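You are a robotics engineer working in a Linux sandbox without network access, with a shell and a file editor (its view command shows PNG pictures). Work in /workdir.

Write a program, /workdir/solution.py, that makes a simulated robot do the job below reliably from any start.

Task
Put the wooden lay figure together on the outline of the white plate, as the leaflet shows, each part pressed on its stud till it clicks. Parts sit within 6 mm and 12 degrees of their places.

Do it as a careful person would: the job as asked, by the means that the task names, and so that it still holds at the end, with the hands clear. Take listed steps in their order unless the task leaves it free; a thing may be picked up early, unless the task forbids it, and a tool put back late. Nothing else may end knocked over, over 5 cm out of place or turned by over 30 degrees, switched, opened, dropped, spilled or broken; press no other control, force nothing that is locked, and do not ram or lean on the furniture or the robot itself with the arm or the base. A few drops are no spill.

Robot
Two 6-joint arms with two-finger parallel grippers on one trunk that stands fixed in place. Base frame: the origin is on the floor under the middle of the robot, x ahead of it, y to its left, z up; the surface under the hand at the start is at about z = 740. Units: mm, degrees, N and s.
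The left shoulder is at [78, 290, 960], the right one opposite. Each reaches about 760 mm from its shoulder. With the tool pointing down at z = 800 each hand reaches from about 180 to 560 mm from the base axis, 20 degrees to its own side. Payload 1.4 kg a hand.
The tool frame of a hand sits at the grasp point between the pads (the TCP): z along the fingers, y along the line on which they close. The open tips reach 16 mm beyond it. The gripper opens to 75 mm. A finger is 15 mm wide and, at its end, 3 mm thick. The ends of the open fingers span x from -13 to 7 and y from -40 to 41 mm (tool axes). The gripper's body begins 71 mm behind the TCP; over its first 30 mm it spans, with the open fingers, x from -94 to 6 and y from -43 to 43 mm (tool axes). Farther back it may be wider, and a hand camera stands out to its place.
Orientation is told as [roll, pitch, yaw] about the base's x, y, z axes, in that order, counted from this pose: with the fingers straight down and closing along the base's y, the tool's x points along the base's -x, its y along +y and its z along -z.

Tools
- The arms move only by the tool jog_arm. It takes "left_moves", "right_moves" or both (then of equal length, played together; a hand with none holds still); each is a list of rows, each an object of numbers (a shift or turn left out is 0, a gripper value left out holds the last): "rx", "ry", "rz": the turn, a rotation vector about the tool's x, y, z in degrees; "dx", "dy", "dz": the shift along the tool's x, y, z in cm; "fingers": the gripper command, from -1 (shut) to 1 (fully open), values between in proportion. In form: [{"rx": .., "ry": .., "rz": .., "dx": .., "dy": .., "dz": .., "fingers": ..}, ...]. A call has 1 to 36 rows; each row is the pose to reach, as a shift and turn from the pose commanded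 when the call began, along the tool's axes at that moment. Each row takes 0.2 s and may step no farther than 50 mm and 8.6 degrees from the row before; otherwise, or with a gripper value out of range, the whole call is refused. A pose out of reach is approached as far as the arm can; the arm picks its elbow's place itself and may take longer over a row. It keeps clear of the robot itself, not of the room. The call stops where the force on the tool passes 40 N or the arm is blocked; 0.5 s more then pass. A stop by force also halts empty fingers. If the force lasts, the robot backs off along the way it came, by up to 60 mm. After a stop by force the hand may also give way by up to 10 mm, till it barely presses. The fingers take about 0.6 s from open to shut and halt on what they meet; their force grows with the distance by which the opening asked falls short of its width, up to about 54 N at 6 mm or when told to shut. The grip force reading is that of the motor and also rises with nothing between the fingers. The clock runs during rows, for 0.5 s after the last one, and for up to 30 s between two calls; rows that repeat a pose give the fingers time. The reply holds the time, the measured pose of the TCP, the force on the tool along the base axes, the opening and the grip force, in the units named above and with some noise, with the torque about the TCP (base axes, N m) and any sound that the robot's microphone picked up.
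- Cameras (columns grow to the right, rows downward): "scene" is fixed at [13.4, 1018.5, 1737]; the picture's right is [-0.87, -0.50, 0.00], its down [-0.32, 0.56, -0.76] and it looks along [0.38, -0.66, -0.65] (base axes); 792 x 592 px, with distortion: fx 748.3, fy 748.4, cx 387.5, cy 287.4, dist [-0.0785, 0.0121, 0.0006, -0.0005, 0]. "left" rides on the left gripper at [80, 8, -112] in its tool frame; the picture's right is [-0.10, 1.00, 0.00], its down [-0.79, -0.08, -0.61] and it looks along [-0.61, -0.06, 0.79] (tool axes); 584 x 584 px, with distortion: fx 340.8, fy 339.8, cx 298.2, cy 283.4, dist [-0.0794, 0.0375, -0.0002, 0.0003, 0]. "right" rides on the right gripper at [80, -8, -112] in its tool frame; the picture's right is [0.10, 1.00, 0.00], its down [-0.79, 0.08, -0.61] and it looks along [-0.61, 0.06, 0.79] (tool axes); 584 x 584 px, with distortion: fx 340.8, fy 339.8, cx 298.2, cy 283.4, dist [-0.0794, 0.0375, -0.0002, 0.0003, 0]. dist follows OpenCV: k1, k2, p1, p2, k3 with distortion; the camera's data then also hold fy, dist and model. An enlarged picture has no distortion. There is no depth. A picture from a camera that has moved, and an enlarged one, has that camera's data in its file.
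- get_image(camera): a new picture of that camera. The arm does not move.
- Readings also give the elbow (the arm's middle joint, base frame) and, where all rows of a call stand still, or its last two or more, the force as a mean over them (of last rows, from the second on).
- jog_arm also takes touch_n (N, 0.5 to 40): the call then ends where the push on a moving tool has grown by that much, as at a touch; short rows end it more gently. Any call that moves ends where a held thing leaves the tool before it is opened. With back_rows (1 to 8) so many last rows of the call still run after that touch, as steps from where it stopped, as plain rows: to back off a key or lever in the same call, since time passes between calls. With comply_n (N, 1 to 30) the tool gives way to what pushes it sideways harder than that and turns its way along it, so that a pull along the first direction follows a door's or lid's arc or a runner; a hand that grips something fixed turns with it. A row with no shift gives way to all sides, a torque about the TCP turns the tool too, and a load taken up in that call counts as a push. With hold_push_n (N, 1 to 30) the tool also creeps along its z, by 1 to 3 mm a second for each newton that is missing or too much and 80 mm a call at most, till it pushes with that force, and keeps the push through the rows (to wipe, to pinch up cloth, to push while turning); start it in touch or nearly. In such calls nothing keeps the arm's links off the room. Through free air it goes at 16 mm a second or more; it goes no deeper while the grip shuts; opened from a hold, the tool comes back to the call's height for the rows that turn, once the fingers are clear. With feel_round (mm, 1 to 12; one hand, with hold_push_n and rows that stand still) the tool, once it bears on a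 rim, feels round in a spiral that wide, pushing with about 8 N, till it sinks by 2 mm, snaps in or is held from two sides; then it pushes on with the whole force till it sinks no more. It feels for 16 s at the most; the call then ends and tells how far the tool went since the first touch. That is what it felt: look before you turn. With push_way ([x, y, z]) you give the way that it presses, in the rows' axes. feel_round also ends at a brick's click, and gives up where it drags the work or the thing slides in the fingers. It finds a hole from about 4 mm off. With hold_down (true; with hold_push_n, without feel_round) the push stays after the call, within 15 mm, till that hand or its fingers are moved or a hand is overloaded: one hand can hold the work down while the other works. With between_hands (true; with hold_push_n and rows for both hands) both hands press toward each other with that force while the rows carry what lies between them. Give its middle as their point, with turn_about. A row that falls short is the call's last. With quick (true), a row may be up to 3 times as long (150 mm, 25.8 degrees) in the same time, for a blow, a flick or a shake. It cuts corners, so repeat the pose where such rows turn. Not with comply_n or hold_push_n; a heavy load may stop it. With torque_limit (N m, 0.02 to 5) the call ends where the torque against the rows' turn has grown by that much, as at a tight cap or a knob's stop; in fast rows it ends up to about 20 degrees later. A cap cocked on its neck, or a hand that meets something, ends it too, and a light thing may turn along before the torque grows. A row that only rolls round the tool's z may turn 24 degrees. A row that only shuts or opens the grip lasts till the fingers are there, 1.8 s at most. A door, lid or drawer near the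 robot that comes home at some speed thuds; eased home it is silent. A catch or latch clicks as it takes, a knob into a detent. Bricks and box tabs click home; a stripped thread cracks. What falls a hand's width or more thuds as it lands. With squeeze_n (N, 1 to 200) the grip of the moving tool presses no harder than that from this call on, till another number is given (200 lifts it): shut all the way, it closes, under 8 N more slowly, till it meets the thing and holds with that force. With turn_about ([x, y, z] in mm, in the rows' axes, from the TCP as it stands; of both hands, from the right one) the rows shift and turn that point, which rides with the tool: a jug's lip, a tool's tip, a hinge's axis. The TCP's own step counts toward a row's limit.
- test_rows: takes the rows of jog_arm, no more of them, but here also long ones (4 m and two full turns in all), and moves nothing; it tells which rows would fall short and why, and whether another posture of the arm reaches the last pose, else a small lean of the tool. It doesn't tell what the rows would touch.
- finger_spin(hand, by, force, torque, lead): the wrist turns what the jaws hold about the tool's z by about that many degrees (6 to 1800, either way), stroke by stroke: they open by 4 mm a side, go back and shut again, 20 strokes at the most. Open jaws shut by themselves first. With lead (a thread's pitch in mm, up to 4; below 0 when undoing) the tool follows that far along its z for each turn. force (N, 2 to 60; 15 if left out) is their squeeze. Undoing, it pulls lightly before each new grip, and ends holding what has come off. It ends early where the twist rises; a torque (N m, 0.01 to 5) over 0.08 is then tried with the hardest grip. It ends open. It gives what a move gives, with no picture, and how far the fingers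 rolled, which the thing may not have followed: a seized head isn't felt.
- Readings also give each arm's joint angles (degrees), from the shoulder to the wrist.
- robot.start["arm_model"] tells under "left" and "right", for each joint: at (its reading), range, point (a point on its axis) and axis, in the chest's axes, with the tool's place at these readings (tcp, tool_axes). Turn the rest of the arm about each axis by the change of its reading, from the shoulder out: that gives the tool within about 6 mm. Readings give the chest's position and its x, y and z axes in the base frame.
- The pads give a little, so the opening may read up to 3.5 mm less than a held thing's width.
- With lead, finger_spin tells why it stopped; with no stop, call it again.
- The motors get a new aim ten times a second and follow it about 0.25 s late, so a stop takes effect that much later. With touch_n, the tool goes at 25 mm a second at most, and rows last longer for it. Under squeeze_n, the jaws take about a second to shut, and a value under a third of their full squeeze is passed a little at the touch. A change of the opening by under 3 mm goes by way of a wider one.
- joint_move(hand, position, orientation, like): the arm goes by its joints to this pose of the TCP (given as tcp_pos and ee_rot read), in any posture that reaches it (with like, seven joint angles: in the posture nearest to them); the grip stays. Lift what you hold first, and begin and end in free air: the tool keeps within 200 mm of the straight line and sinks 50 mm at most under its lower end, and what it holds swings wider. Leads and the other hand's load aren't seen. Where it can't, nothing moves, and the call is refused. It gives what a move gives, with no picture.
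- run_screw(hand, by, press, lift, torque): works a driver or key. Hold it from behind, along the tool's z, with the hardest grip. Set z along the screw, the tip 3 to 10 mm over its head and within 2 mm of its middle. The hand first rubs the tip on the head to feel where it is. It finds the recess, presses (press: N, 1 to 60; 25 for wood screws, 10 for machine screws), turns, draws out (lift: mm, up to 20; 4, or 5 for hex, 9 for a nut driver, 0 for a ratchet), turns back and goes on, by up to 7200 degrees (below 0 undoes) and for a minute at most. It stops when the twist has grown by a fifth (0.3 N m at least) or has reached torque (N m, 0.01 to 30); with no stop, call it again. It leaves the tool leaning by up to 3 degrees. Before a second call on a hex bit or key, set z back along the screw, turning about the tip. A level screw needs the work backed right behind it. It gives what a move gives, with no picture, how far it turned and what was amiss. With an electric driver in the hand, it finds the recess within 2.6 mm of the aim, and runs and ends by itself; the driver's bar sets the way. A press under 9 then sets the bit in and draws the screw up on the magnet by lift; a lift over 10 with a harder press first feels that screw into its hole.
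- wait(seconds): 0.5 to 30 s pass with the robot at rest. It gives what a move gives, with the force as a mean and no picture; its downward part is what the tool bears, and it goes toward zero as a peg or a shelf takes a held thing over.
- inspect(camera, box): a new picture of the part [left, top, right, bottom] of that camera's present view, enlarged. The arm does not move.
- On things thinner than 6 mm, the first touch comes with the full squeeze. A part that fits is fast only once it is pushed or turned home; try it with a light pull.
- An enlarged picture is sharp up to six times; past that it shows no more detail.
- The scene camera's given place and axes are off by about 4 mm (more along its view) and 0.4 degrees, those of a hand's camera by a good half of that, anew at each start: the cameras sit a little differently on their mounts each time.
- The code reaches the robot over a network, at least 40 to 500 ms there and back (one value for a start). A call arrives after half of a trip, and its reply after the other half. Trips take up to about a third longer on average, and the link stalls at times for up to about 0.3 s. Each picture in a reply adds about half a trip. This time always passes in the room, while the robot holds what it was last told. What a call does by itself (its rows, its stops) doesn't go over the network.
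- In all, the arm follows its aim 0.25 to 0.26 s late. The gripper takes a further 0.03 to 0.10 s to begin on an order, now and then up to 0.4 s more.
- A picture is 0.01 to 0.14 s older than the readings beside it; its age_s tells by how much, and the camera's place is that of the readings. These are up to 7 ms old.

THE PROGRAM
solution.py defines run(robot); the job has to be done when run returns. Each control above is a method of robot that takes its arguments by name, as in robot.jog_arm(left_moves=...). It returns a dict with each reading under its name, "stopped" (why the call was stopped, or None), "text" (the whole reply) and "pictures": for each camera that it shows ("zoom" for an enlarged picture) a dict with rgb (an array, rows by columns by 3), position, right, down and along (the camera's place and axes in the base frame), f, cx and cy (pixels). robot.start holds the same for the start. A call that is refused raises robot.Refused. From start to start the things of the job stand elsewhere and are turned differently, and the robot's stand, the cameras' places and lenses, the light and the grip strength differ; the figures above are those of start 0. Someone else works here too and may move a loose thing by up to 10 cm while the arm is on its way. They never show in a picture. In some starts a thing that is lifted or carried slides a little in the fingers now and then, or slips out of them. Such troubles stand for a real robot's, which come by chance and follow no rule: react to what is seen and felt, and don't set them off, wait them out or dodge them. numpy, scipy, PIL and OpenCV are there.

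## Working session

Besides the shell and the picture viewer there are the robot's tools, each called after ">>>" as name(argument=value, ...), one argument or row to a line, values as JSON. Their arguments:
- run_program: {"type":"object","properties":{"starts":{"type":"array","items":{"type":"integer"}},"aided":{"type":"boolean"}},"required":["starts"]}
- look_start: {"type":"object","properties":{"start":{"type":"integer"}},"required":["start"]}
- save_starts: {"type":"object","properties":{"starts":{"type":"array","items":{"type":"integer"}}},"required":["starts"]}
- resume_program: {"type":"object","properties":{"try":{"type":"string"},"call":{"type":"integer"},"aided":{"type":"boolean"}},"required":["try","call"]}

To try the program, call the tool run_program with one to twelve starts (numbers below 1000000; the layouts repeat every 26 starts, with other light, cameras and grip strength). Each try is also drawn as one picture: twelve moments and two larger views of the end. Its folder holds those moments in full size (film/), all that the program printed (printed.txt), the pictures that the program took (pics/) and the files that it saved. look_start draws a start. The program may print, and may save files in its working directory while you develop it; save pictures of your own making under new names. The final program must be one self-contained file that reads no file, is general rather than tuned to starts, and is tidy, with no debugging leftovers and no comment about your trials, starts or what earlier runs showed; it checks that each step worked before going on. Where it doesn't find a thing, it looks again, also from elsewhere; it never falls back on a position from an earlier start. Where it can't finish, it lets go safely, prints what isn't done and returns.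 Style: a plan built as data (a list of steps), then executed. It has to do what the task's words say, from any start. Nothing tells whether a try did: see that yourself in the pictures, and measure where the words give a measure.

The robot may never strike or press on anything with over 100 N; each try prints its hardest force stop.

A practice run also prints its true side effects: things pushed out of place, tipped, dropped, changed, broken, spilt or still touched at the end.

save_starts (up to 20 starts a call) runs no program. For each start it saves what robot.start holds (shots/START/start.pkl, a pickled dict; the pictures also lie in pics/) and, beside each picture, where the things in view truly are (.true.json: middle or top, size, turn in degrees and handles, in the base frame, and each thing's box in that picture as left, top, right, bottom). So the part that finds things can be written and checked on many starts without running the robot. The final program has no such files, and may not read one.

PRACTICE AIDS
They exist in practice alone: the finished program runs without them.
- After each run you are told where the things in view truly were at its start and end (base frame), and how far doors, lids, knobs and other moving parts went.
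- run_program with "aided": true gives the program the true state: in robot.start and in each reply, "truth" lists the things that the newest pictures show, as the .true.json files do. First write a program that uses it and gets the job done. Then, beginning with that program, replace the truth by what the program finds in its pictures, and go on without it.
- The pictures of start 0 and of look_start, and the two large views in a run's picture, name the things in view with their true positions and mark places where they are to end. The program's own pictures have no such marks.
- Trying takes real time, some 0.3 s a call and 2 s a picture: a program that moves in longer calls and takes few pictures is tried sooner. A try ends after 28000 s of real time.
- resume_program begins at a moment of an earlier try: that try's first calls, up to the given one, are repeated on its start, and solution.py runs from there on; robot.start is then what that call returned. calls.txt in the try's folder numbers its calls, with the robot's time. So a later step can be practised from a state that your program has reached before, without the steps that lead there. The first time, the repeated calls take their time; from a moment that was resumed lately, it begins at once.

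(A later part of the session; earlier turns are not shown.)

```bash
cd /workdir; cat src/a_geometry.py src/b_kit.py src/c_arm.py
```

```text
"""Puts the wooden lay figure together on its plate.

Every part is found by fitting its solid model to the pictures.  The hand camera then tells where the held
part's eye lies against the stud, and the arm is corrected till the two agree before it presses.
Lengths are in mm and angles in degrees; poses are 4 x 4 matrices in the base frame unless said otherwise.
"""
import re
from dataclasses import dataclass
from functools import cached_property, lru_cache

import cv2
import numpy as np
from numpy.linalg import inv, norm
from scipy.optimize import linear_sum_assignment
from scipy.spatial import ConvexHull
from scipy.spatial.transform import Rotation

cv2.setNumThreads(1)

# ------------------------------------------------------------------------------------------------ geometry

X, Y, Z = np.eye(3)
HERE = np.eye(4)


def unit(v):
    v = np.asarray(v, float)
    return v / np.maximum(norm(v, axis=-1, keepdims=True), 1e-12)


def turn(vector):
    """Rotation matrix of a rotation vector."""
    return Rotation.from_rotvec(vector, degrees=True).as_matrix()


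def turn_of(R):
    return Rotation.from_matrix(R).as_rotvec(degrees=True)


def turn_between(a, b):
    axis = np.cross(a, b)
    return turn(unit(axis) * np.degrees(np.arctan2(norm(axis), np.dot(a, b))))


def pose(R=None, p=(0, 0, 0)):
    R, p = np.eye(3) if R is None else np.asarray(R), np.asarray(p, float)
    T = np.zeros(np.broadcast_shapes(R.shape[:-2], p.shape[:-1]) + (4, 4))
    T[..., :3, :3], T[..., :3, 3], T[..., 3, 3] = R, p, 1
    return T


def apply(T, points):
    points = np.asarray(points, float)
    if points.ndim == 1:
        return T[..., :3, :3] @ points + T[..., :3, 3]
    return points @ np.swapaxes(T[..., :3, :3], -1, -2) + T[..., None, :3, 3]


def shifted(T, by):
    return pose(p=by) @ T


def turned_about(point, R):
    return pose(R, point - R @ point)


def heading(T):
    return np.degrees(np.arctan2(T[..., 1, 0], T[..., 0, 0]))


def tilt(T):
    return np.degrees(np.arccos(np.clip(T[..., 2, 2], -1, 1)))


def wrapped(angle):
    return (angle + 180) % 360 - 180


def blend(A, B, t):
    return pose(turn(t * turn_of(B[:3, :3] @ A[:3, :3].T)) @ A[:3, :3], A[:3, 3] + t * (B[:3, 3] - A[:3, 3]))


def gap(A, B):
    """Distance and angle between two poses."""
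    return norm(A[:3, 3] - B[:3, 3]), norm(turn_of(A[:3, :3].T @ B[:3, :3]))


# ------------------------------------------------------------------------------------------------- the kit

LUG_RADIUS, LUG_TOP, EYE_BOTTOM, EYE_TOP, HOLE_RADIUS = 8.0, 7.5, 7.7, 15.5, 3.25
STUD_RADIUS, STUD_TOP, PLATE_STUD_TOP, BODY_START = 2.95, 15.0, 17.0, 9.5
PLATE_CORNERS = np.array([[-226, -95.6], [243.8, -95.6], [243.8, 99], [-226, 99]])
PELVIS_PLAN = np.array([[-20, 17], [-20, -17], [6, -27], [15, -24], [15, 24], [6, 27]])

# Bodies: half widths at nine even stations; height at the start, the highest point and the end; the share of
# the height up to which the sides stand upright.
BODIES = {
    "waist": ([11, 12, 12.7, 13, 13, 13, 12.7, 12, 11], (17.6, 19, 17.6), .48),
    "chest": ([14, 17.1, 20, 22.8, 25, 26.3, 26.9, 26.7, 26], (18, 22, 20), .5),
    "neck": ([7.4, 7.2, 7.05, 7, 7, 7, 7.05, 7.2, 7.4], (17, 17, 17), .47),
    "head": ([7, 10.5, 12.9, 14.3, 14.9, 14.7, 13.9, 11.4, 7.2], (18, 22, 18), .44),
    "thigh": ([9.5, 11.1, 11.9, 11.8, 11.5, 10.8, 10, 9.1, 8], (18, 20, 16.8), .51),
    "shin": ([8.1, 9.4, 10, 9.8, 9.5, 8.8, 8, 7.2, 6.45], (16.7, 18, 15.6), .52),
    "foot": ([7, 7.85, 8.45, 8.8, 8.95, 8.7, 7.9, 6.4, 4.1], (15.2, 16, 14), .58),
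    "upper arm": ([8, 8.8, 9.3, 9.45, 9.35, 9.1, 8.75, 8.15, 7.5], (16.7, 18, 16.2), .52),
    "forearm": ([7.05, 7.85, 8.35, 8.45, 8.15, 7.65, 7.2, 6.6, 6], (15.8, 17, 14.9), .59),
    "hand": ([6, 7, 7.75, 8, 8, 8, 7.75, 7, 6], (14, 16, 14), .59),
    "bag": ([12, 12.95, 13.9, 14.75, 15.6, 16.3, 16.9, 17.5, 18], (14.8, 16, 16), .65),
}

# The leaflet, step by step: the part, what it is pressed onto, where its eye and its far end lie on the outline
# (origin at the plate's stud, x towards the feet), and where its own studs stand.
LEAFLET = [
    ("wooden pelvis", None, (0, 0), (25, 0), [(-30, 0), (25, -18), (25, 18)]),
    ("wooden waist", "wooden pelvis", (-30, 0), (-66, 2), [(-66, 2)]),
    ("wooden chest", "wooden waist", (-66, 2), (-130, 3), [(-130, 3), (-112, -36), (-112, 41)]),
    ("wooden neck", "wooden chest", (-130, 3), (-160, 1), [(-160, 1)]),
    ("wooden head", "wooden neck", (-160, 1), (-207, -2), []),
    ("dark thigh", "wooden pelvis", (25, 18), (103, 44), [(103, 44)]),
    ("pale thigh", "wooden pelvis", (25, -18), (106, -31), [(106, -31)]),
    ("dark shin", "dark thigh", (103, 44), (184, 34), [(184, 34)]),
    ("pale shin", "pale thigh", (106, -31), (188, -36), [(188, -36)]),
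    ("dark foot", "dark shin", (184, 34), (222, 45), []),
    ("pale foot", "pale shin", (188, -36), (225, -50), []),
    ("dark upper arm", "wooden chest", (-112, 41), (-64, 80), [(-64, 80)]),
    ("pale upper arm", "wooden chest", (-112, -36), (-62, -72), [(-62, -72)]),
    ("dark forearm", "dark upper arm", (-64, 80), (-13, 62), [(-13, 62)]),
    ("pale forearm", "pale upper arm", (-62, -72), (-8, -68), [(-8, -68)]),
    ("dark hand", "dark forearm", (-13, 62), (23, 72), []),
    ("pale hand", "pale forearm", (-8, -68), (34, -68), [(34, -68)]),
    ("red bag", "pale hand", (34, -68), (73, -68), []),
]

RIM, CREASE, LINE, BORDER = range(4)  # kinds of contour: against the background, within a part, printed, the plate's edge


def ring(centre, radius, z, n=28):
    a = np.arange(n) * 2 * np.pi / n
    return np.c_[centre[0] + radius * np.cos(a), centre[1] + radius * np.sin(a), np.full(n, z)]


def prism(plan, z0, z1):
    return np.array([[*p[:2], z] for p in plan for z in (z0, z1)], float)


def bar(a, b, z0, z1):
    side = 5 * np.cross(Z, unit([*(b - a)[:2], 0]))[:2]
    return prism([a[:2] + side, a[:2] - side, b[:2] + side, b[:2] - side], z0, z1)


def stud(at, bottom, top):
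    return np.vstack([ring(at, STUD_RADIUS, bottom, 12), ring(at, STUD_RADIUS, top - 2.5, 12), ring(at, 1.45, top, 12)])


def along(polygon, step):
    """Evenly spaced points and tangents round a closed polygon."""
    points, tangents = [], []
    for a, b in zip(polygon, np.roll(polygon, -1, 0)):
        n = max(1, round(norm(b - a) / step))
        points.append(a + np.outer((np.arange(n) + .5) / n, b - a))
        tangents.append(np.tile(unit(b - a), (n, 1)))
    return np.vstack(points), np.vstack(tangents)


class Solid:
    """A convex piece."""

    def __init__(self, points):
        self.hull = ConvexHull(points)
        self.points = self.hull.points[self.hull.vertices]
        self.planes = np.unique(self.hull.equations.round(3), axis=0)
        self.centre = (self.points.min(0) + self.points.max(0)) / 2
        self.radius = norm(self.points - self.centre, axis=1).max()

    def depth(self, points):
        """How far outside the points lie (below 0: inside)."""
        return (points @ self.planes[:, :3].T + self.planes[:, 3]).max(-1)

    def crossed(self, points, eye, grow):
        """Which lines of sight meet the piece: in front of their point, and anywhere."""
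        front, anywhere = np.zeros((2, len(points)), bool)
        rays = eye - points
        off = norm(np.cross(self.centre - points, rays), axis=1) / norm(rays, axis=1)
        k = np.flatnonzero(off < self.radius + grow + .1)
        if len(k):
            start = points[k] @ self.planes[:, :3].T + self.planes[:, 3]
            rate = rays[k] @ self.planes[:, :3].T + 1e-9
            t = (grow - start) / rate
            enter, leave = np.where(rate < 0, t, -9).max(1), np.where(rate > 0, t, 9).min(1)
            anywhere[k] = enter < leave
            front[k] = anywhere[k] & (leave > 0) & (enter < 1) | (start.max(1) < .1)
        return front, anywhere

    def skin(self, density=3):
        """Points strewn over the surface, so many to the square mm."""
        a, b, c = np.moveaxis(self.hull.points[self.hull.simplices], 1, 0)
        k = np.repeat(np.arange(len(a)), np.ceil(density * norm(np.cross(b - a, c - a), axis=1) / 2).astype(int))
        weights = np.random.default_rng(0).dirichlet([1, 1, 1], len(k)).T[..., None]
        return np.vstack([self.points, weights[0] * a[k] + weights[1] * b[k] + weights[2] * c[k]])

    def edges(self, step):
        """Rows of point, tangent, the normals of the two faces and length along the piece's edges."""
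        hull, rows = self.hull, []
        normals = hull.equations[:, :3]
        for face, (corners, neighbours) in enumerate(zip(hull.simplices, hull.neighbors)):
            for k, other in enumerate(neighbours):
                if other > face and normals[face] @ normals[other] < .99999:
                    a, b = hull.points[corners[k - 1]], hull.points[corners[k - 2]]
                    length = norm(b - a)
                    n = max(1, round(length / step))
                    rest = [*((b - a) / length), *normals[face], *normals[other], length / n]
                    rows += [[*(a + (i + .5) / n * (b - a)), *rest] for i in range(n)]
        return np.array(rows)


@dataclass
class Contour:
    points: np.ndarray
    normals: np.ndarray  # across both the edge and the line of sight, outwards
    kinds: np.ndarray
    lengths: np.ndarray

    def __getitem__(self, k):
        return Contour(self.points[k], self.normals[k], self.kinds[k], self.lengths[k])

    def moved(self, T):
        return Contour(apply(T, self.points), self.normals @ T[:3, :3].T, self.kinds, self.lengths)

    @staticmethod
    def of(points, tangents, outwards, kinds, lengths, eye):
        normals = unit(np.cross(tangents, eye - points))
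        normals *= np.where((normals * outwards).sum(1) < 0, -1, 1)[:, None]
        return Contour(points, normals, kinds, lengths)

    @staticmethod
    def joined(contours):
        return Contour(*(np.concatenate(field) for field in zip(*(vars(c).values() for c in contours))))


class Shape:
    """Convex pieces, with the rims of a hole through them at the given heights."""

    def __init__(self, pieces, hole=()):
        self.solids = [Solid(p) for p in pieces]
        self.corners = np.vstack([s.points for s in self.solids])
        self.middle = (self.corners.min(0) + self.corners.max(0)) / 2
        self.radius = norm(self.corners - self.middle, axis=1).max()
        edges = [s.edges(1.0) for s in self.solids]
        owners = [np.full(len(e), i) for i, e in enumerate(edges)]
        for z, up in zip(hole, (-Z, Z)):
            points, tangents = along(ring((0, 0), HOLE_RADIUS, z, 20), 9)
            edges.append(np.c_[points, tangents, np.tile([*up, *up, 1.5], (len(points), 1))])
            owners.append(np.full(len(points), -1))
        self.edge, self.owner = np.vstack(edges), np.concatenate(owners)
        self.sharp = ((self.edge[:, 6:9] * self.edge[:, 9:12]).sum(1) < .6) | (self.owner < 0)

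    @cached_property
    def skin(self):
        return np.vstack([s.skin() for s in self.solids])

    def pieces(self, T, grow=0.):
        return [apply(T, s.points + grow * unit(s.points - s.centre) if grow else s.points) for s in self.solids]

    def hides(self, points, eye, grow):
        hidden = np.zeros(len(points), bool)
        rays = eye - points
        k = np.flatnonzero(norm(np.cross(self.middle - points, rays), axis=1) < (self.radius + grow) * norm(rays, axis=1))
        if len(k):
            for solid in self.solids:
                hidden[k] |= solid.crossed(points[k], eye, grow)[0]
        return hidden

    def contour(self, eye):
        rays = eye - self.edge[:, :3]
        first, second = (self.edge[:, 6:9] * rays).sum(1) > 0, (self.edge[:, 9:12] * rays).sum(1) > 0
        k = np.flatnonzero((first != second) | (self.sharp & first & second))
        edge, owner, rim = self.edge[k], self.owner[k], (first != second)[k]
        seen = np.ones(len(k), bool)
        for i, solid in enumerate(self.solids):
            others = np.flatnonzero((owner != i) & seen)
            lifted = edge[others, :3] + .2 * edge[others, 6:9] * (owner[others, None] < 0)
            front, anywhere = solid.crossed(lifted, eye, -.05)
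            seen[others[front]] = False
            rim[others[anywhere]] = False
        edge = edge[seen]
        return Contour.of(edge[:, :3], edge[:, 3:6], edge[:, 6:9] + edge[:, 9:12], np.where(rim[seen], RIM, CREASE),
                          edge[:, 12], eye)


class Part(Shape):
    """A part in its own frame: the origin under its eye, x along it, z up."""

    def __init__(self, name, parent, eye, end, studs):
        self.name, self.parent = name, parent
        shade, self.kind = name.split(" ", 1)
        self.colour = "pale" if shade == "wooden" else shade
        way = np.subtract(end, eye)
        self.length = norm(way)
        self.seat = pose(turn(Z * np.degrees(np.arctan2(way[1], way[0]))), [*eye, 0])
        self.studs = [apply(inv(self.seat), [*s, 0]) for s in studs]
        if self.kind == "pelvis":
            self.plan, hole, hub = PELVIS_PLAN, (0, 20), np.zeros(3)
            top = self.plan.mean(0) + .8 * (self.plan - self.plan.mean(0))
            pieces = [np.vstack([prism(self.plan, 0, 15.2), prism(top, 20, 20)])]
        else:
            widths, heights, upright = BODIES[self.kind]
            xs = np.linspace(BODY_START, self.length - (BODY_START if studs else 0), 9)
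            self.plan = np.vstack([np.c_[xs, np.negative(widths)], np.c_[xs, widths][::-1]])
            hole, hub = (EYE_BOTTOM, EYE_TOP), X * xs[4]
            pieces = [self.body(xs, np.array(widths), heights, upright),
                      prism(ring((0, 0), LUG_RADIUS, 0), EYE_BOTTOM, EYE_TOP), bar(4 * X, 11.5 * X, EYE_BOTTOM, EYE_TOP)]
        for at in self.studs:
            pieces += [prism(ring(at, LUG_RADIUS, 0), 0, LUG_TOP), stud(at, LUG_TOP, STUD_TOP),
                       bar(at, at + 14 * unit(hub - at), 0, LUG_TOP)]
        super().__init__(pieces, hole)

    @staticmethod
    def body(xs, widths, heights, upright):
        peak = widths.argmax()
        ends = np.where(np.arange(9) < peak, 0, -1)
        swell = (widths - widths[ends]) / np.maximum(widths[peak] - widths[ends], 1e-6)
        low = np.array(heights)[ends]
        arc, sections = np.linspace(0, np.pi, 11), []
        for x, w, h in zip(xs, widths, low + swell.clip(0, 1) * (heights[1] - low)):
            dome = h * (upright + (1 - upright) * np.sin(arc))
            sections += [np.c_[np.full(11, x), w * np.cos(arc), dome], [[x, w, 0], [x, -w, 0]]]
        return np.vstack(sections)


class Plate(Shape):
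    """The white plate: its printed outline, its edges and its stud."""

    def __init__(self, parts):
        super().__init__([stud((0, 0), 0, PLATE_STUD_TOP)])
        self.figures = [apply(p.seat, np.c_[p.plan, np.zeros(len(p.plan))]) for p in parts]
        self.figures += [ring(p.seat[:2, 3], 7.92, 0, 36) for p in parts]
        lines = [along(f, 1.5) for f in self.figures]
        border = along(np.c_[PLATE_CORNERS, np.zeros(4)], 3)
        self.points, self.tangents = (np.vstack(x) for x in zip(*lines, border))
        self.kinds = np.where(np.arange(len(self.points)) < len(self.points) - len(border[0]), LINE, BORDER)

    def contour(self, eye):
        return Contour.of(self.points, self.tangents, np.cross(self.tangents, Z), self.kinds,
                          np.full(len(self.points), 1.5), eye)


PARTS = {row[0]: Part(*row) for row in LEAFLET}
PLATE = Plate(PARTS.values())


# ------------------------------------------------------------------------------------- the arms and grippers

SIDE = {"left": 1, "right": -1}
DOWN = np.diag([-1., 1, -1])  # the tool's axes at roll, pitch and yaw 0
UPPER_ARM, FOREARM, ELBOW_OFFSET, WRIST_LINK, HAND_LENGTH, HAND_OFFSET = 264.04, 252.21, 13.76, 74.05, 166.28, 44.0
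JOINT_RANGE = np.array([[-148, 173], [-88, 118], [2, 175], [-88, 88], [2, 178], [-118, 118]])
FULL_STRETCH, FULL_OPENING, FINGER_TIP = 516.0, 75.0, 16.0


def joints_for(hand, T):
    """Joint angles and the stretch from shoulder to wrist for tool poses."""
    s, x, z = SIDE[hand], T[..., :3, 0], T[..., :3, 2]
    wrist = T[..., :3, 3] - HAND_LENGTH * z - HAND_OFFSET * x - [60, 300 * s, 960]
    bearing = np.arctan2(wrist[..., 1], wrist[..., 0])
    out = np.stack([np.cos(bearing), np.sin(bearing), 0 * bearing], -1)
    pitch = np.arctan2((z * out).sum(-1), z[..., 2]) % (2 * np.pi)
    r = np.hypot(wrist[..., 0], wrist[..., 1]) - 20 - WRIST_LINK * np.sin(pitch)
    h = wrist[..., 2] - WRIST_LINK * np.cos(pitch)
    stretch = np.hypot(r, h)
    bend = np.arccos(np.clip((stretch ** 2 - UPPER_ARM ** 2 - FOREARM ** 2) / (2 * UPPER_ARM * FOREARM), -1, 1))
    lift = np.arctan2(r, h) - np.arctan2(FOREARM * np.sin(bend), UPPER_ARM + FOREARM * np.cos(bend))
    swing = np.arcsin(np.clip((z * np.cross(Z, out)).sum(-1), -1, 1))
    x0 = np.cos(pitch)[..., None] * out - np.sin(pitch)[..., None] * Z
    roll = np.arctan2((x * np.cross(z, x0)).sum(-1), (x * x0).sum(-1))
    q = np.degrees(np.stack([-s * bearing, lift, bend, pitch - lift - bend, s * swing, -s * roll], -1))
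    return q + [0, 0, ELBOW_OFFSET, -ELBOW_OFFSET, 90, 0], stretch


def tool_for(hand, q):
    s = SIDE[hand]
    R = turn(-s * q[0] * Z)
    p = np.array([60, 300 * s, 960]) + 20 * R[:, 0]
    for angle, length in ((q[1], UPPER_ARM), (q[2] - ELBOW_OFFSET, FOREARM), (q[3] + ELBOW_OFFSET, WRIST_LINK)):
        R = R @ turn(angle * Y)
        p = p + length * R[:, 2]
    R = R @ turn(-s * (q[4] - 90) * X) @ turn(-s * q[5] * Z)
    return pose(R, p + HAND_LENGTH * R[:, 2] + HAND_OFFSET * R[:, 0])


def read_tool(reading, hand):
    R = Rotation.from_euler("xyz", reading[hand + "_ee_rot"], degrees=True).as_matrix() @ DOWN
    return pose(R, reading[hand + "_tcp_pos"])


# A finger in sections: z, x from and to, and the inner and outer face counted from the pad.
FINGER = np.array([[16, -4, 6.5, 0, 2.8], [-12, -31, 6.5, .3, 7.5], [-36, -56, 6.5, .8, 16.5], [-54, -94, 6.5, 1, 23.5],
                   [-72, -96, 6.5, 1, 25]])


def finger_piece(opening, side, sections):
    return np.array([[x, side * (opening / 2 + y), z] for z, x0, x1, y0, y1 in sections for x in (x0, x1) for y in (y0, y1)])


@lru_cache(maxsize=None)
def gripper_shape(opening):
    fingers = [finger_piece(opening, side, sections) for side in (-1, 1) for sections in (FINGER[:2], FINGER[1:])]
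    return Shape([prism([(-96, -46), (-96, 46), (8, -46), (8, 46)], -101, -66)] + fingers)


def finger_tips(opening):
    """The ends of the fingers, with only their outline against the background to go by."""
    tips = Shape([finger_piece(opening, side, FINGER[:2]) for side in (-1, 1)])
    free = tips.edge[:, 2] > FINGER[1, 0] + .5
    tips.edge, tips.owner, tips.sharp = tips.edge[free], tips.owner[free], np.zeros(free.sum(), bool)
    return tips


@lru_cache(maxsize=None)
def gripper_points(opening):
    """Points along the edges of the fingers, and with some room to spare round the gripper's body and camera."""
    z = np.r_[16:-12:-2.5, -12:-70:-5]
    x0, x1, y0, y1 = (np.interp(-z, -FINGER[:, 0], FINGER[:, i]) for i in (1, 2, 3, 4))
    spare = np.interp(-z, [0, 60], [0, 4])
    edges = [np.c_[x, side * (opening / 2 + y), z] for side in (-1, 1) for x in (x0 - spare, x1 + spare) for y in (y0, y1 + spare)]
    tips = [[1.2, side * (opening / 2 + y), FINGER_TIP] for side in (-1, 1) for y in FINGER[0, 3:]]
    body = along(np.array([[-100, -49, -64], [10, -49, -64], [10, 49, -64], [-100, 49, -64.]]), 10)[0]
    camera = [[x, y, z] for x in (62, 100) for y in (-30, -10, 10, 30) for z in (-92, -135)]
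    wrist = [[x, y, z] for x in (-50, 90) for y in (-48, 0, 48) for z in (-135, -200)]
    return np.vstack(edges + [tips, body, camera, wrist])
```

```bash
cd /workdir; cat src/d_vision.py src/e_motion.py
```

```text
# -------------------------------------------------------------------------------------- fitting to pictures


WARMTH = np.array([1, .45], np.float32)  # weights of red over green and of green over blue


def camera_pose(picture):
    R = np.array([picture["right"], picture["down"], picture["along"]], float).T
    return pose(Rotation.from_matrix(R).as_matrix(), picture["position"])


@dataclass
class Fit:
    T: np.ndarray
    share: float  # of the contour in sight that lies on an edge of the picture
    seen: float  # length of that contour
    spread: np.ndarray  # covariance of the turn and the shift
    score: float = 0.  # takes in how well the silhouette fits as well


class View:
    """An enlarged (so undistorted) picture and the best known pose of its camera."""

    def __init__(self, picture, T=None):
        self.f, self.centre = picture["f"], np.array([picture["cx"], picture["cy"]])
        self.rgb = np.ascontiguousarray(picture["rgb"])
        self.size = np.array(self.rgb.shape[1::-1])
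        self.T = camera_pose(picture) if T is None else T
        self.blind = []  # shapes and poses, in the camera's frame, that block the view
        self.tone = np.log(self.rgb.astype(np.float32) + 12)
        self.smoothed = {}

    def image(self, blur):
        if blur not in self.smoothed:
            self.smoothed[blur] = cv2.GaussianBlur(np.sqrt(self.rgb.astype(np.float32) + 4), (0, 0), blur)
        return self.smoothed[blur]

    def pixels(self, local):
        return local[..., :2] / np.maximum(local[..., 2:], 1) * self.f + self.centre

    def project(self, points):
        return self.pixels(apply(inv(self.T), points))

    def inside(self, pixels, border=3):
        return ((pixels > border) & (pixels < self.size - 1 - border)).all(-1)

    def on_level(self, pixels, z):
        rays = np.concatenate([(pixels - self.centre) / self.f, np.ones_like(pixels[..., :1])], -1) @ self.T[:3, :3].T
        return self.T[:3, 3] + rays * (z - self.T[2, 3]) / np.minimum(rays[..., 2:], -1e-3)

    def shade(self):
        return self.tone[..., 1]

    def warmth(self):
        return -np.diff(cv2.GaussianBlur(self.tone, (0, 0), .8), axis=2) @ WARMTH

    def painted(self, pieces):
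        """The pixels that convex pieces cover."""
        mask = np.zeros(self.rgb.shape[:2], np.uint8)
        for piece in pieces:
            local = apply(inv(self.T), piece)
            ahead, behind = local[local[:, 2] >= 25], local[local[:, 2] < 25]
            if len(ahead):
                cuts = ahead[:, None] + (behind - ahead[:, None]) * (25 - ahead[:, None, 2:]) / (behind - ahead[:, None])[..., 2:]
                pixels = self.pixels(np.vstack([ahead, cuts.reshape(-1, 3)]))
                cv2.fillConvexPoly(mask, cv2.convexHull(pixels.round().astype(np.int32)), 1)
        return mask > 0

    def blocked(self):
        return self.painted([piece for shape, at in self.blind for piece in shape.pieces(self.T @ at, 2.5)])

    def outline(self, group, T, others=()):
        """What the camera sees of a group of placed shapes at the pose T, in the group's frame."""
        to_camera = inv(self.T) @ T
        eye = inv(to_camera)[:3, 3]
        blockers = [(s, inv(to_camera) @ at, 1.2) for s, at in self.blind] + [(s, inv(T) @ at, .6) for s, at in others]
        found = []
        for shape, at in group:
            middle = apply(to_camera @ at, shape.middle)
            if shape is not PLATE and not self.inside(self.pixels(middle), -self.f * shape.radius / max(middle[2], 1)):
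                continue
            contour = shape.contour(apply(inv(at), eye)).moved(at)
            local = apply(to_camera, contour.points)
            contour = contour[self.inside(self.pixels(local)) & (local[:, 2] > 30) & (local[:, 2] < 4000)]
            for other, where, grow in blockers + [(s, w, .6) for s, w in group if s is not shape]:
                back = inv(where)
                contour = contour[~other.hides(apply(back, contour.points), apply(back, eye), grow)]
            found.append(contour)
        return Contour.joined(found) if found else Contour(np.zeros((0, 3)), np.zeros((0, 3)), np.zeros(0), np.zeros(0))

    def profiles(self, contour, T, reach):
        """Edge strength across each contour point, out to reach pixels to both sides."""
        to_camera = inv(self.T) @ T
        local = apply(to_camera, contour.points)
        normals = unit((contour.normals @ to_camera[:3, :3].T)[:, :2])
        step = .5 if reach <= 4 else 1. if reach <= 12 else 2.
        offsets = np.arange(-reach - 3 * step, reach + 3.1 * step, step)
        places = self.pixels(local)[:, None] + offsets[:, None] * normals[:, None]
        values = cv2.remap(self.image(max(.8, .8 * step)), places.astype(np.float32), None, cv2.INTER_LINEAR,
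                           borderMode=cv2.BORDER_REPLICATE)
        slope = values[:, 4:-2] - values[:, 2:-4]
        strength = np.sqrt((slope ** 2).sum(2))
        kinds = contour.kinds[:, None]
        if reach > 4:
            warmer_inside = slope[..., 2] - slope[..., 0]
            strength = np.where(kinds == RIM, (2 * warmer_inside).clip(0) + .4 * strength, strength)
        grey = values.sum(2)
        line = (grey[:, :-6] + grey[:, 6:] - 2 * grey[:, 3:-3]).clip(0) * .3
        strength = np.where(kinds == LINE, line if reach <= 12 else slope.sum(2).clip(0) * .6, strength)
        return local, normals, offsets[3:-3], strength

    def edges(self, contour, T, reach):
        """For each contour point: the way to the likeliest edge in pixels, and whether there is one."""
        local, normals, offsets, strength = self.profiles(contour, T, reach)
        peaks = np.zeros_like(strength)
        peaks[:, 1:-1] = strength[:, 1:-1] * (strength[:, 1:-1] >= np.maximum(strength[:, :-2], strength[:, 2:]))
        k = (np.sqrt(peaks) * np.exp(-.5 * (offsets / reach) ** 2)).argmax(1).clip(1, len(offsets) - 2)
        rows = np.arange(len(k))
        a, b, c = strength[rows, k - 1], strength[rows, k], strength[rows, k + 1]
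        way = offsets[k] + (offsets[1] - offsets[0]) * np.clip(.5 * (a - c) / np.minimum(a - 2 * b + c, -1e-6), -.5, .5)
        return local, normals, way, peaks[rows, k] > .1

    def fit(self, group, T, sigma, reaches=(10, 6, 4, 3, 2), pivot=None, others=(), prior=None):
        """Refines the pose of a group.  sigma: how far it may turn and shift from the prior about the pivot."""
        prior = T if prior is None else prior
        pivot = group[0][0].middle if pivot is None else pivot
        stiffness = np.diag(1 / np.square(np.broadcast_to(sigma, 6).astype(float)))
        contour = drawn = None
        for reach in reaches:
            if contour is None or gap(drawn, T)[0] > 1.5 or gap(drawn, T)[1] > 2:
                contour, drawn = self.outline(group, T, others), T
            used = contour if reach <= 4 else contour[contour.kinds != CREASE]
            if len(used.points) < 12:
                return Fit(T, 0, 0, inv(stiffness))
            local, normals, way, found = self.edges(used, T, reach)
            push = np.c_[normals, -(normals * local[:, :2]).sum(1) / local[:, 2]] * (self.f / local[:, 2:])
            push = push @ self.T[:3, :3].T
            centre = apply(T, pivot)
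            J = np.c_[np.radians(np.cross(apply(T, used.points) - centre, push)), push]
            strayed = np.r_[turn_of(T[:3, :3] @ prior[:3, :3].T), centre - apply(prior, pivot)]
            trust = found * used.lengths * np.where(used.kinds == CREASE, .6, 1) / max(1, reach / 3) ** 2
            change = np.zeros(6)
            for softness in (.6, .4, .25, .25, .25):
                weights = trust / (1 + ((way - J @ change) / (softness * reach)) ** 2)
                information = J.T @ (J * weights[:, None]) + stiffness
                change = np.linalg.solve(information, J.T @ (weights * way) - stiffness @ strayed)
            T = shifted(turned_about(centre, turn(change[:3])), change[3:]) @ T
        good = found & (np.abs(way - J @ change) < .8)
        return Fit(T, used.lengths[good].sum() / used.lengths.sum(), used.lengths.sum(), inv(information))

    def slides(self, group, T, reach, others=(), count=3):
        """Poses that shift and roll the group's image, by up to reach pixels, onto the picture's edges."""
        contour = self.outline(group, T, others)
        contour = contour[contour.kinds != CREASE]
        contour = contour[::len(contour.points) // 400 + 1]
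        if len(contour.points) < 12:
            return [T]
        cell = max(2, round(reach / 16))
        small = cv2.resize(self.image(.6 * cell), None, fx=1 / cell, fy=1 / cell, interpolation=cv2.INTER_AREA)
        n = int(reach / cell) + 1
        slopes = np.stack([cv2.Sobel(small, cv2.CV_32F, *d, scale=.25) for d in ((1, 0), (0, 1))], -1)
        cues = np.stack([2 * (slopes[:, :, 2] - slopes[:, :, 0]), slopes.sum(2)])
        cues = np.pad(cues / (norm(cues, axis=-1, keepdims=True) + .5), ((0, 0), (n, n), (n, n), (0, 0)))
        windows = np.lib.stride_tricks.sliding_window_view(cues, (2 * n + 1, 2 * n + 1), (1, 2))
        to_camera = inv(self.T) @ T
        middle = apply(to_camera, contour.points).mean(0)
        tries = []
        for roll in (0, -3, 3) if reach > 25 else (0,):
            for scale in (1, .95, 1.05) if reach > 25 else (1,):
                moved = shifted(pose(turn(roll * unit(middle))), (scale - 1) * middle) @ to_camera
                pixels = self.pixels(apply(moved, contour.points))
                k = self.inside(pixels, cell)
                normals = unit((contour.normals[k] @ moved[:3, :3].T)[:, :2]).astype(np.float32)
                column, row = (pixels[k] / cell).astype(int).T
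                agree = np.einsum("nkij,nk->nij", windows[(contour.kinds[k] != RIM) * 1, row, column], normals)
                either = contour.kinds[k] == BORDER
                agree[either] = np.abs(agree[either])
                score = (agree.clip(0) ** 2).sum(0)
                for _ in range(count):
                    i, j = np.unravel_index(score.argmax(), score.shape)
                    tries.append((score[i, j], np.array([j - n, i - n]) * cell, moved))
                    score[max(i - 3, 0):i + 4, max(j - 3, 0):j + 4] = 0
        best = []
        for _, shift, moved in sorted(tries, key=lambda t: -t[0]):
            if all(norm(shift - other) > 3 * cell for other, _ in best):
                aim = np.r_[middle[:2] / middle[2] + shift / self.f, 1]
                best.append((shift, self.T @ pose(turn_between(unit(middle), unit(aim))) @ moved))
        return [T for _, T in best[:count]]

    def search(self, group, T, sigma, reach, enough=.7, **options):
        """Fits a group that may lie up to reach pixels from where it is expected."""
        best = None
        for start in self.slides(group, T, reach, options.get("others", ())):
            fit = self.fit(group, start, sigma, (16, 12, 8, 6, 4, 3, 2), prior=T, **options)
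            if best is None or fit.share > best.share:
                best = fit
            if best.share > enough:
                break
        return best




# ------------------------------------------------------------------------------------------ moving the arms

WORK_POINT = np.array([480., 0, 800])
TABLE_TOP, BOARD_TOP, PLATE_TOP = 740.0, 749.0, 758.0

# How far an arm's readings may be off: joint offsets, sag under weight, the mounting of the base and of the
# camera, and the play in the joints.
FAULT_SPREAD = np.array([1.2, 1, 1.2, 3, 1.2, 1.5] + [.2] * 6 + [1, 1, 1, 8, 8, 6] + [.3, .3, .3, 1.5, 1.5, 1.5] + [.1] * 6)
FAULT_SLOTS, PLATE_SLOTS = {"left": slice(0, 30), "right": slice(30, 60)}, slice(60, 63)


def level_pose(x, y, z, angle):
    return pose(turn(np.multiply.outer(angle, Z)), np.stack(np.broadcast_arrays(x, y, z), -1))


def joint_axes(hand, q):
    """A point on each joint's axis, and the axis."""
    s = SIDE[hand]
    R = turn(-s * q[0] * Z)
    points, axes = [np.array([60., 300 * s, 960])], [-s * Z]
    p = points[0] + 20 * R[:, 0]
    for angle, length in ((q[1], UPPER_ARM), (q[2] - ELBOW_OFFSET, FOREARM), (q[3] + ELBOW_OFFSET, WRIST_LINK)):
        points.append(p), axes.append(R[:, 1])
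        R = R @ turn(angle * Y)
        p = p + length * R[:, 2]
    return np.array(points + [p, p]), np.array(axes + [-s * R[:, 0], -s * R @ turn(-s * (q[4] - 90) * X)[:, 2]])


def twists(points, axes, at):
    """Turn and shift of the point at, for one degree about each axis."""
    return np.c_[axes, np.radians(np.cross(axes, at - points))].T


def twisted(T, twist):
    return pose(turn(twist[:3]) @ T[:3, :3], T[:3, 3] + twist[3:])


def twist_between(A, B):
    return np.r_[turn_of(B[:3, :3] @ A[:3, :3].T), B[:3, 3] - A[:3, 3]]


class Belief:
    """A Kalman filter for the faults of both arms' readings and for where the plate lies."""

    def __init__(self):
        self.state, self.spread = np.zeros(63), np.diag(np.r_[FAULT_SPREAD, FAULT_SPREAD, 0, 0, 0] ** 2)
        self.state[[9, 10, 39, 40]] = .55  # the elbow and the wrist sag

    @property
    def plate(self):
        x, y, angle = self.state[PLATE_SLOTS]
        return level_pose(x, y, PLATE_TOP, angle)

    def place_plate(self, T, doubt=0.):
        self.state[PLATE_SLOTS] = *T[:2, 3], heading(T)
        self.spread[PLATE_SLOTS, PLATE_SLOTS] += np.diag([doubt, doubt, doubt / 3]) ** 2

    def learn(self, H, miss, noise):
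        gain = self.spread @ H.T @ inv(H @ self.spread @ H.T + noise)
        self.state += gain @ miss
        self.spread = self.spread - gain @ H @ self.spread
        self.spread = (self.spread + self.spread.T) / 2


class Arm:
    """One arm, moved in true poses as far as its fault is known."""

    def __init__(self, robot, hand, belief, sounds):
        self.robot, self.hand, self.belief, self.sounds, self.slots = robot, hand, belief, sounds, FAULT_SLOTS[hand]
        usual = pose(DOWN, WORK_POINT + [0, 150 * SIDE[hand], 0])
        self.usual = twists(*joint_axes(hand, joints_for(hand, usual)[0]), usual[:3, 3])
        self.usual[:3] = 0
        self.joints = np.zeros(6)
        self.take(robot.start)
        picture = robot.start["pictures"][hand]
        self.mount = self.camera = inv(self.read) @ camera_pose(picture)  # as it is given, and as it is found
        self.lens = picture["f"], np.array([picture["cx"], picture["cy"]]), picture["rgb"].shape[1]

    def effects(self, read):
        """How each entry of the fault turns and shifts the tool."""
        points, axes = joint_axes(self.hand, joints_for(self.hand, read)[0])
        tcp = read[:3, 3]
        joints = twists(points, axes, tcp)
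        load = (np.cross(tcp - 110 * read[:3, 2] - points, -Z) * axes).sum(1) / 100
        base = np.c_[twists(WORK_POINT, np.eye(3), tcp), np.eye(6)[:, 3:]]
        return np.c_[joints - self.usual, joints * load, base, np.kron(np.eye(2), read[:3, :3]), joints]

    @property
    def tool(self):
        return twisted(self.read, self.effects(self.read) @ self.belief.state[self.slots])

    def reading_for(self, true):
        read = true
        for _ in range(3):
            read = twisted(true, -self.effects(read) @ self.belief.state[self.slots])
        return read

    def slack(self, T):
        """How far true poses are from the arm's limits, in degrees of a joint or their like."""
        fault = self.belief.state[self.slots]
        base = shifted(turned_about(WORK_POINT, turn(fault[12:15])), fault[15:18] - self.usual[3:] @ fault[:6])
        q, stretch = joints_for(self.hand, inv(base) @ T)
        q = q - fault[:6]
        return np.minimum(np.minimum(q - JOINT_RANGE[:, 0], JOINT_RANGE[:, 1] - q).min(-1), (FULL_STRETCH - stretch) * .7)

    def sight_plate(self, fit):
        """Learns from the plate's pose as it shows from the tool's believed pose; the fit's pivot is the TCP."""
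        tool, plate = self.tool, self.belief.plate
        H = np.zeros((6, 63))
        H[:, self.slots] = self.effects(self.read)
        H[:, PLATE_SLOTS] = -np.c_[np.eye(6)[:, 3:5], twists(plate[:3, 3], Z[None], tool[:3, 3])]
        noise = 9 * fit.spread + np.diag([.01, .01, .01, .03, .03, .03]) ** 2
        self.belief.learn(H, twist_between(tool, plate @ inv(fit.T) @ tool), noise)

    def take(self, reply):
        self.reply, self.read, self.width = reply, read_tool(reply, self.hand), reply[self.hand + "_width"]
        self.force = np.array(reply[self.hand + "_wrist_force"])
        self.listen(reply)
        joints, belief = joints_for(self.hand, self.read)[0], self.belief
        kept, renewed = np.ones(63), np.zeros(63)
        kept[self.slots][24:] = np.exp(-np.abs(joints - self.joints) / 1.5)
        renewed[self.slots] = FAULT_SPREAD ** 2 * (1 - kept[self.slots] ** 2)
        belief.state *= kept
        belief.spread = belief.spread * np.outer(kept, kept) + np.diag(renewed)
        self.joints = joints
        return reply

    def listen(self, reply):
        for line in reply["text"].splitlines():
            if line.startswith("heard"):
                self.sounds += re.findall(r"snap|pop|thud", line)

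    def jog(self, path, opening=None, **options):
        """Runs through read poses that lie one row apart; tells whether it came through."""
        for first in range(0, len(path), 36):
            rows, back = [], inv(self.read if first == 0 else path[first - 1])
            for T in path[first:first + 36]:
                step = back @ T
                row = dict(zip(("rx", "ry", "rz", "dx", "dy", "dz"), [*turn_of(step[:3, :3]), *step[:3, 3] / 10]))
                if opening is not None:
                    row["fingers"] = np.clip(opening / FULL_OPENING * 2 - 1, -1, 1)
                rows.append({key: round(float(value), 4) for key, value in row.items()})
            if self.take(self.robot.jog_arm(**{self.hand + "_moves": rows}, **options))["stopped"]:
                return False
        return True

    def line(self, *targets, pace=35., **options):
        """Moves straight through true poses, at most pace mm to a row."""
        path = [self.read]
        for target in targets:
            start, end = path[-1], self.reading_for(target)
            distance, angle = gap(start, end)
            n = int(max(distance / pace, angle / 8)) + 1
            path += [blend(start, end, (i + 1) / n) for i in range(n)]
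        return self.jog(path[1:], **options)

    def nudge(self, by, **options):
        n = int(norm(by) / 20) + 1
        return self.jog([shifted(self.read, np.multiply(by, (i + 1) / n)) for i in range(n)], **options)

    def settle(self, target, within, point=(0, 0, 0), tries=4):
        """Creeps up on a pose till a point of the tool is close enough to its place there."""
        for _ in range(tries):
            miss = apply(target, point) - apply(self.tool, point)
            if norm(miss[:2]) < within and abs(miss[2]) < max(1.5 * within, 1.2):
                break
            self.nudge(miss * (.65 if norm(miss) < 4 else .85))

    def grip(self, opening, **options):
        return self.jog([self.read] * 2, opening, **options)

    def swing(self, start, end):
        """True poses from start to end with all joints turning evenly."""
        a, b = joints_for(self.hand, start)[0], joints_for(self.hand, end)[0]
        fine = [tool_for(self.hand, a + (b - a) * i / 12) for i in range(13)]
        steps = np.array([gap(*pair) for pair in zip(fine, fine[1:])])
        n = int(12 * (steps / [42, 7.4]).max()) + 1
        return [tool_for(self.hand, a + (b - a) * i / n) for i in range(1, n)] + [end]

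    def viewpoint(self, target, distance, facing=None, row=125):
        """A pose in reach from which the target shows above the fingers, as steeply as may be."""
        f, centre, _ = self.lens
        ray = self.camera[:3, :3] @ unit([0, (row - centre[1]) / f, 1])
        bearing = np.degrees(np.arctan2(target[1] - 300 * SIDE[self.hand], target[0] - 60))
        facing = bearing if facing is None else facing
        yaw, lean = (a.ravel() for a in np.meshgrid(facing + np.arange(-60, 61, 10), np.arange(-10, 61, 5)))
        R = turn(np.outer(yaw, Z)) @ turn(np.outer(-lean, Y)) @ DOWN
        poses = pose(R, target - R @ (distance * ray + self.camera[:3, 3]))
        low = apply(poses, gripper_points(FULL_OPENING))[..., 2].min(-1) < PLATE_TOP + 45
        cost = np.abs(lean + 5) + .5 * np.abs(yaw - facing) + 5 * (14 - self.slack(poses)).clip(0) + 999 * low
        return poses[cost.argmin()]

    def look(self, box=None):
        box = (0, 0, self.lens[2], self.lens[2]) if box is None else box
        reply = self.robot.inspect(camera=self.hand, box=[int(b) for b in box])
        self.listen(reply)
        picture = reply["pictures"]["zoom"]
        self.read = camera_pose(picture) @ inv(self.mount)
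        view = View(picture, self.tool @ self.camera)
        view.blind = [(gripper_shape(round(self.width)), inv(self.camera))]
        return view

    def look_at(self, points, margin=12):
        """An enlarged picture that takes in the points."""
        f, centre, size = self.lens
        local = apply(inv(self.tool @ self.camera), points)
        rays = local[:, :2] / np.maximum(local[:, 2:], 20)
        pixels = rays * (1 - .06 * (rays ** 2).sum(1, keepdims=True).clip(0, 2)) * f + centre
        half = np.clip(np.ptp(pixels, axis=0).max() / 2 + margin, size / 12, size / 2)
        middle = np.clip((pixels.min(0) + pixels.max(0)) / 2, half, size - half)
        return self.look([*(middle - half), *(middle + half)])

    def find_fingers(self):
        """Corrects the camera's place on the gripper by where the fingertips show."""
        size, tips = self.lens[2], finger_tips(self.width)
        view = self.look(np.array([.24, .22, .78, .76]) * size)
        view.T, view.blind = self.mount, []
        starts = [pose(p=depth * unit(FINGER_TIP * Z - self.mount[:3, 3])) for depth in (0, -4, 4)]
        fits = [view.fit([(tips, HERE)], T, (.2, .2, .2, 3, 3, 3), (20, 16, 12, 8, 6, 4, 3, 2, 2), prior=HERE) for T in starts]
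        fit = max(fits, key=lambda f: f.share)
        if fit.share > .65:
            self.camera = inv(fit.T) @ self.mount
        return fit.share > .65
```

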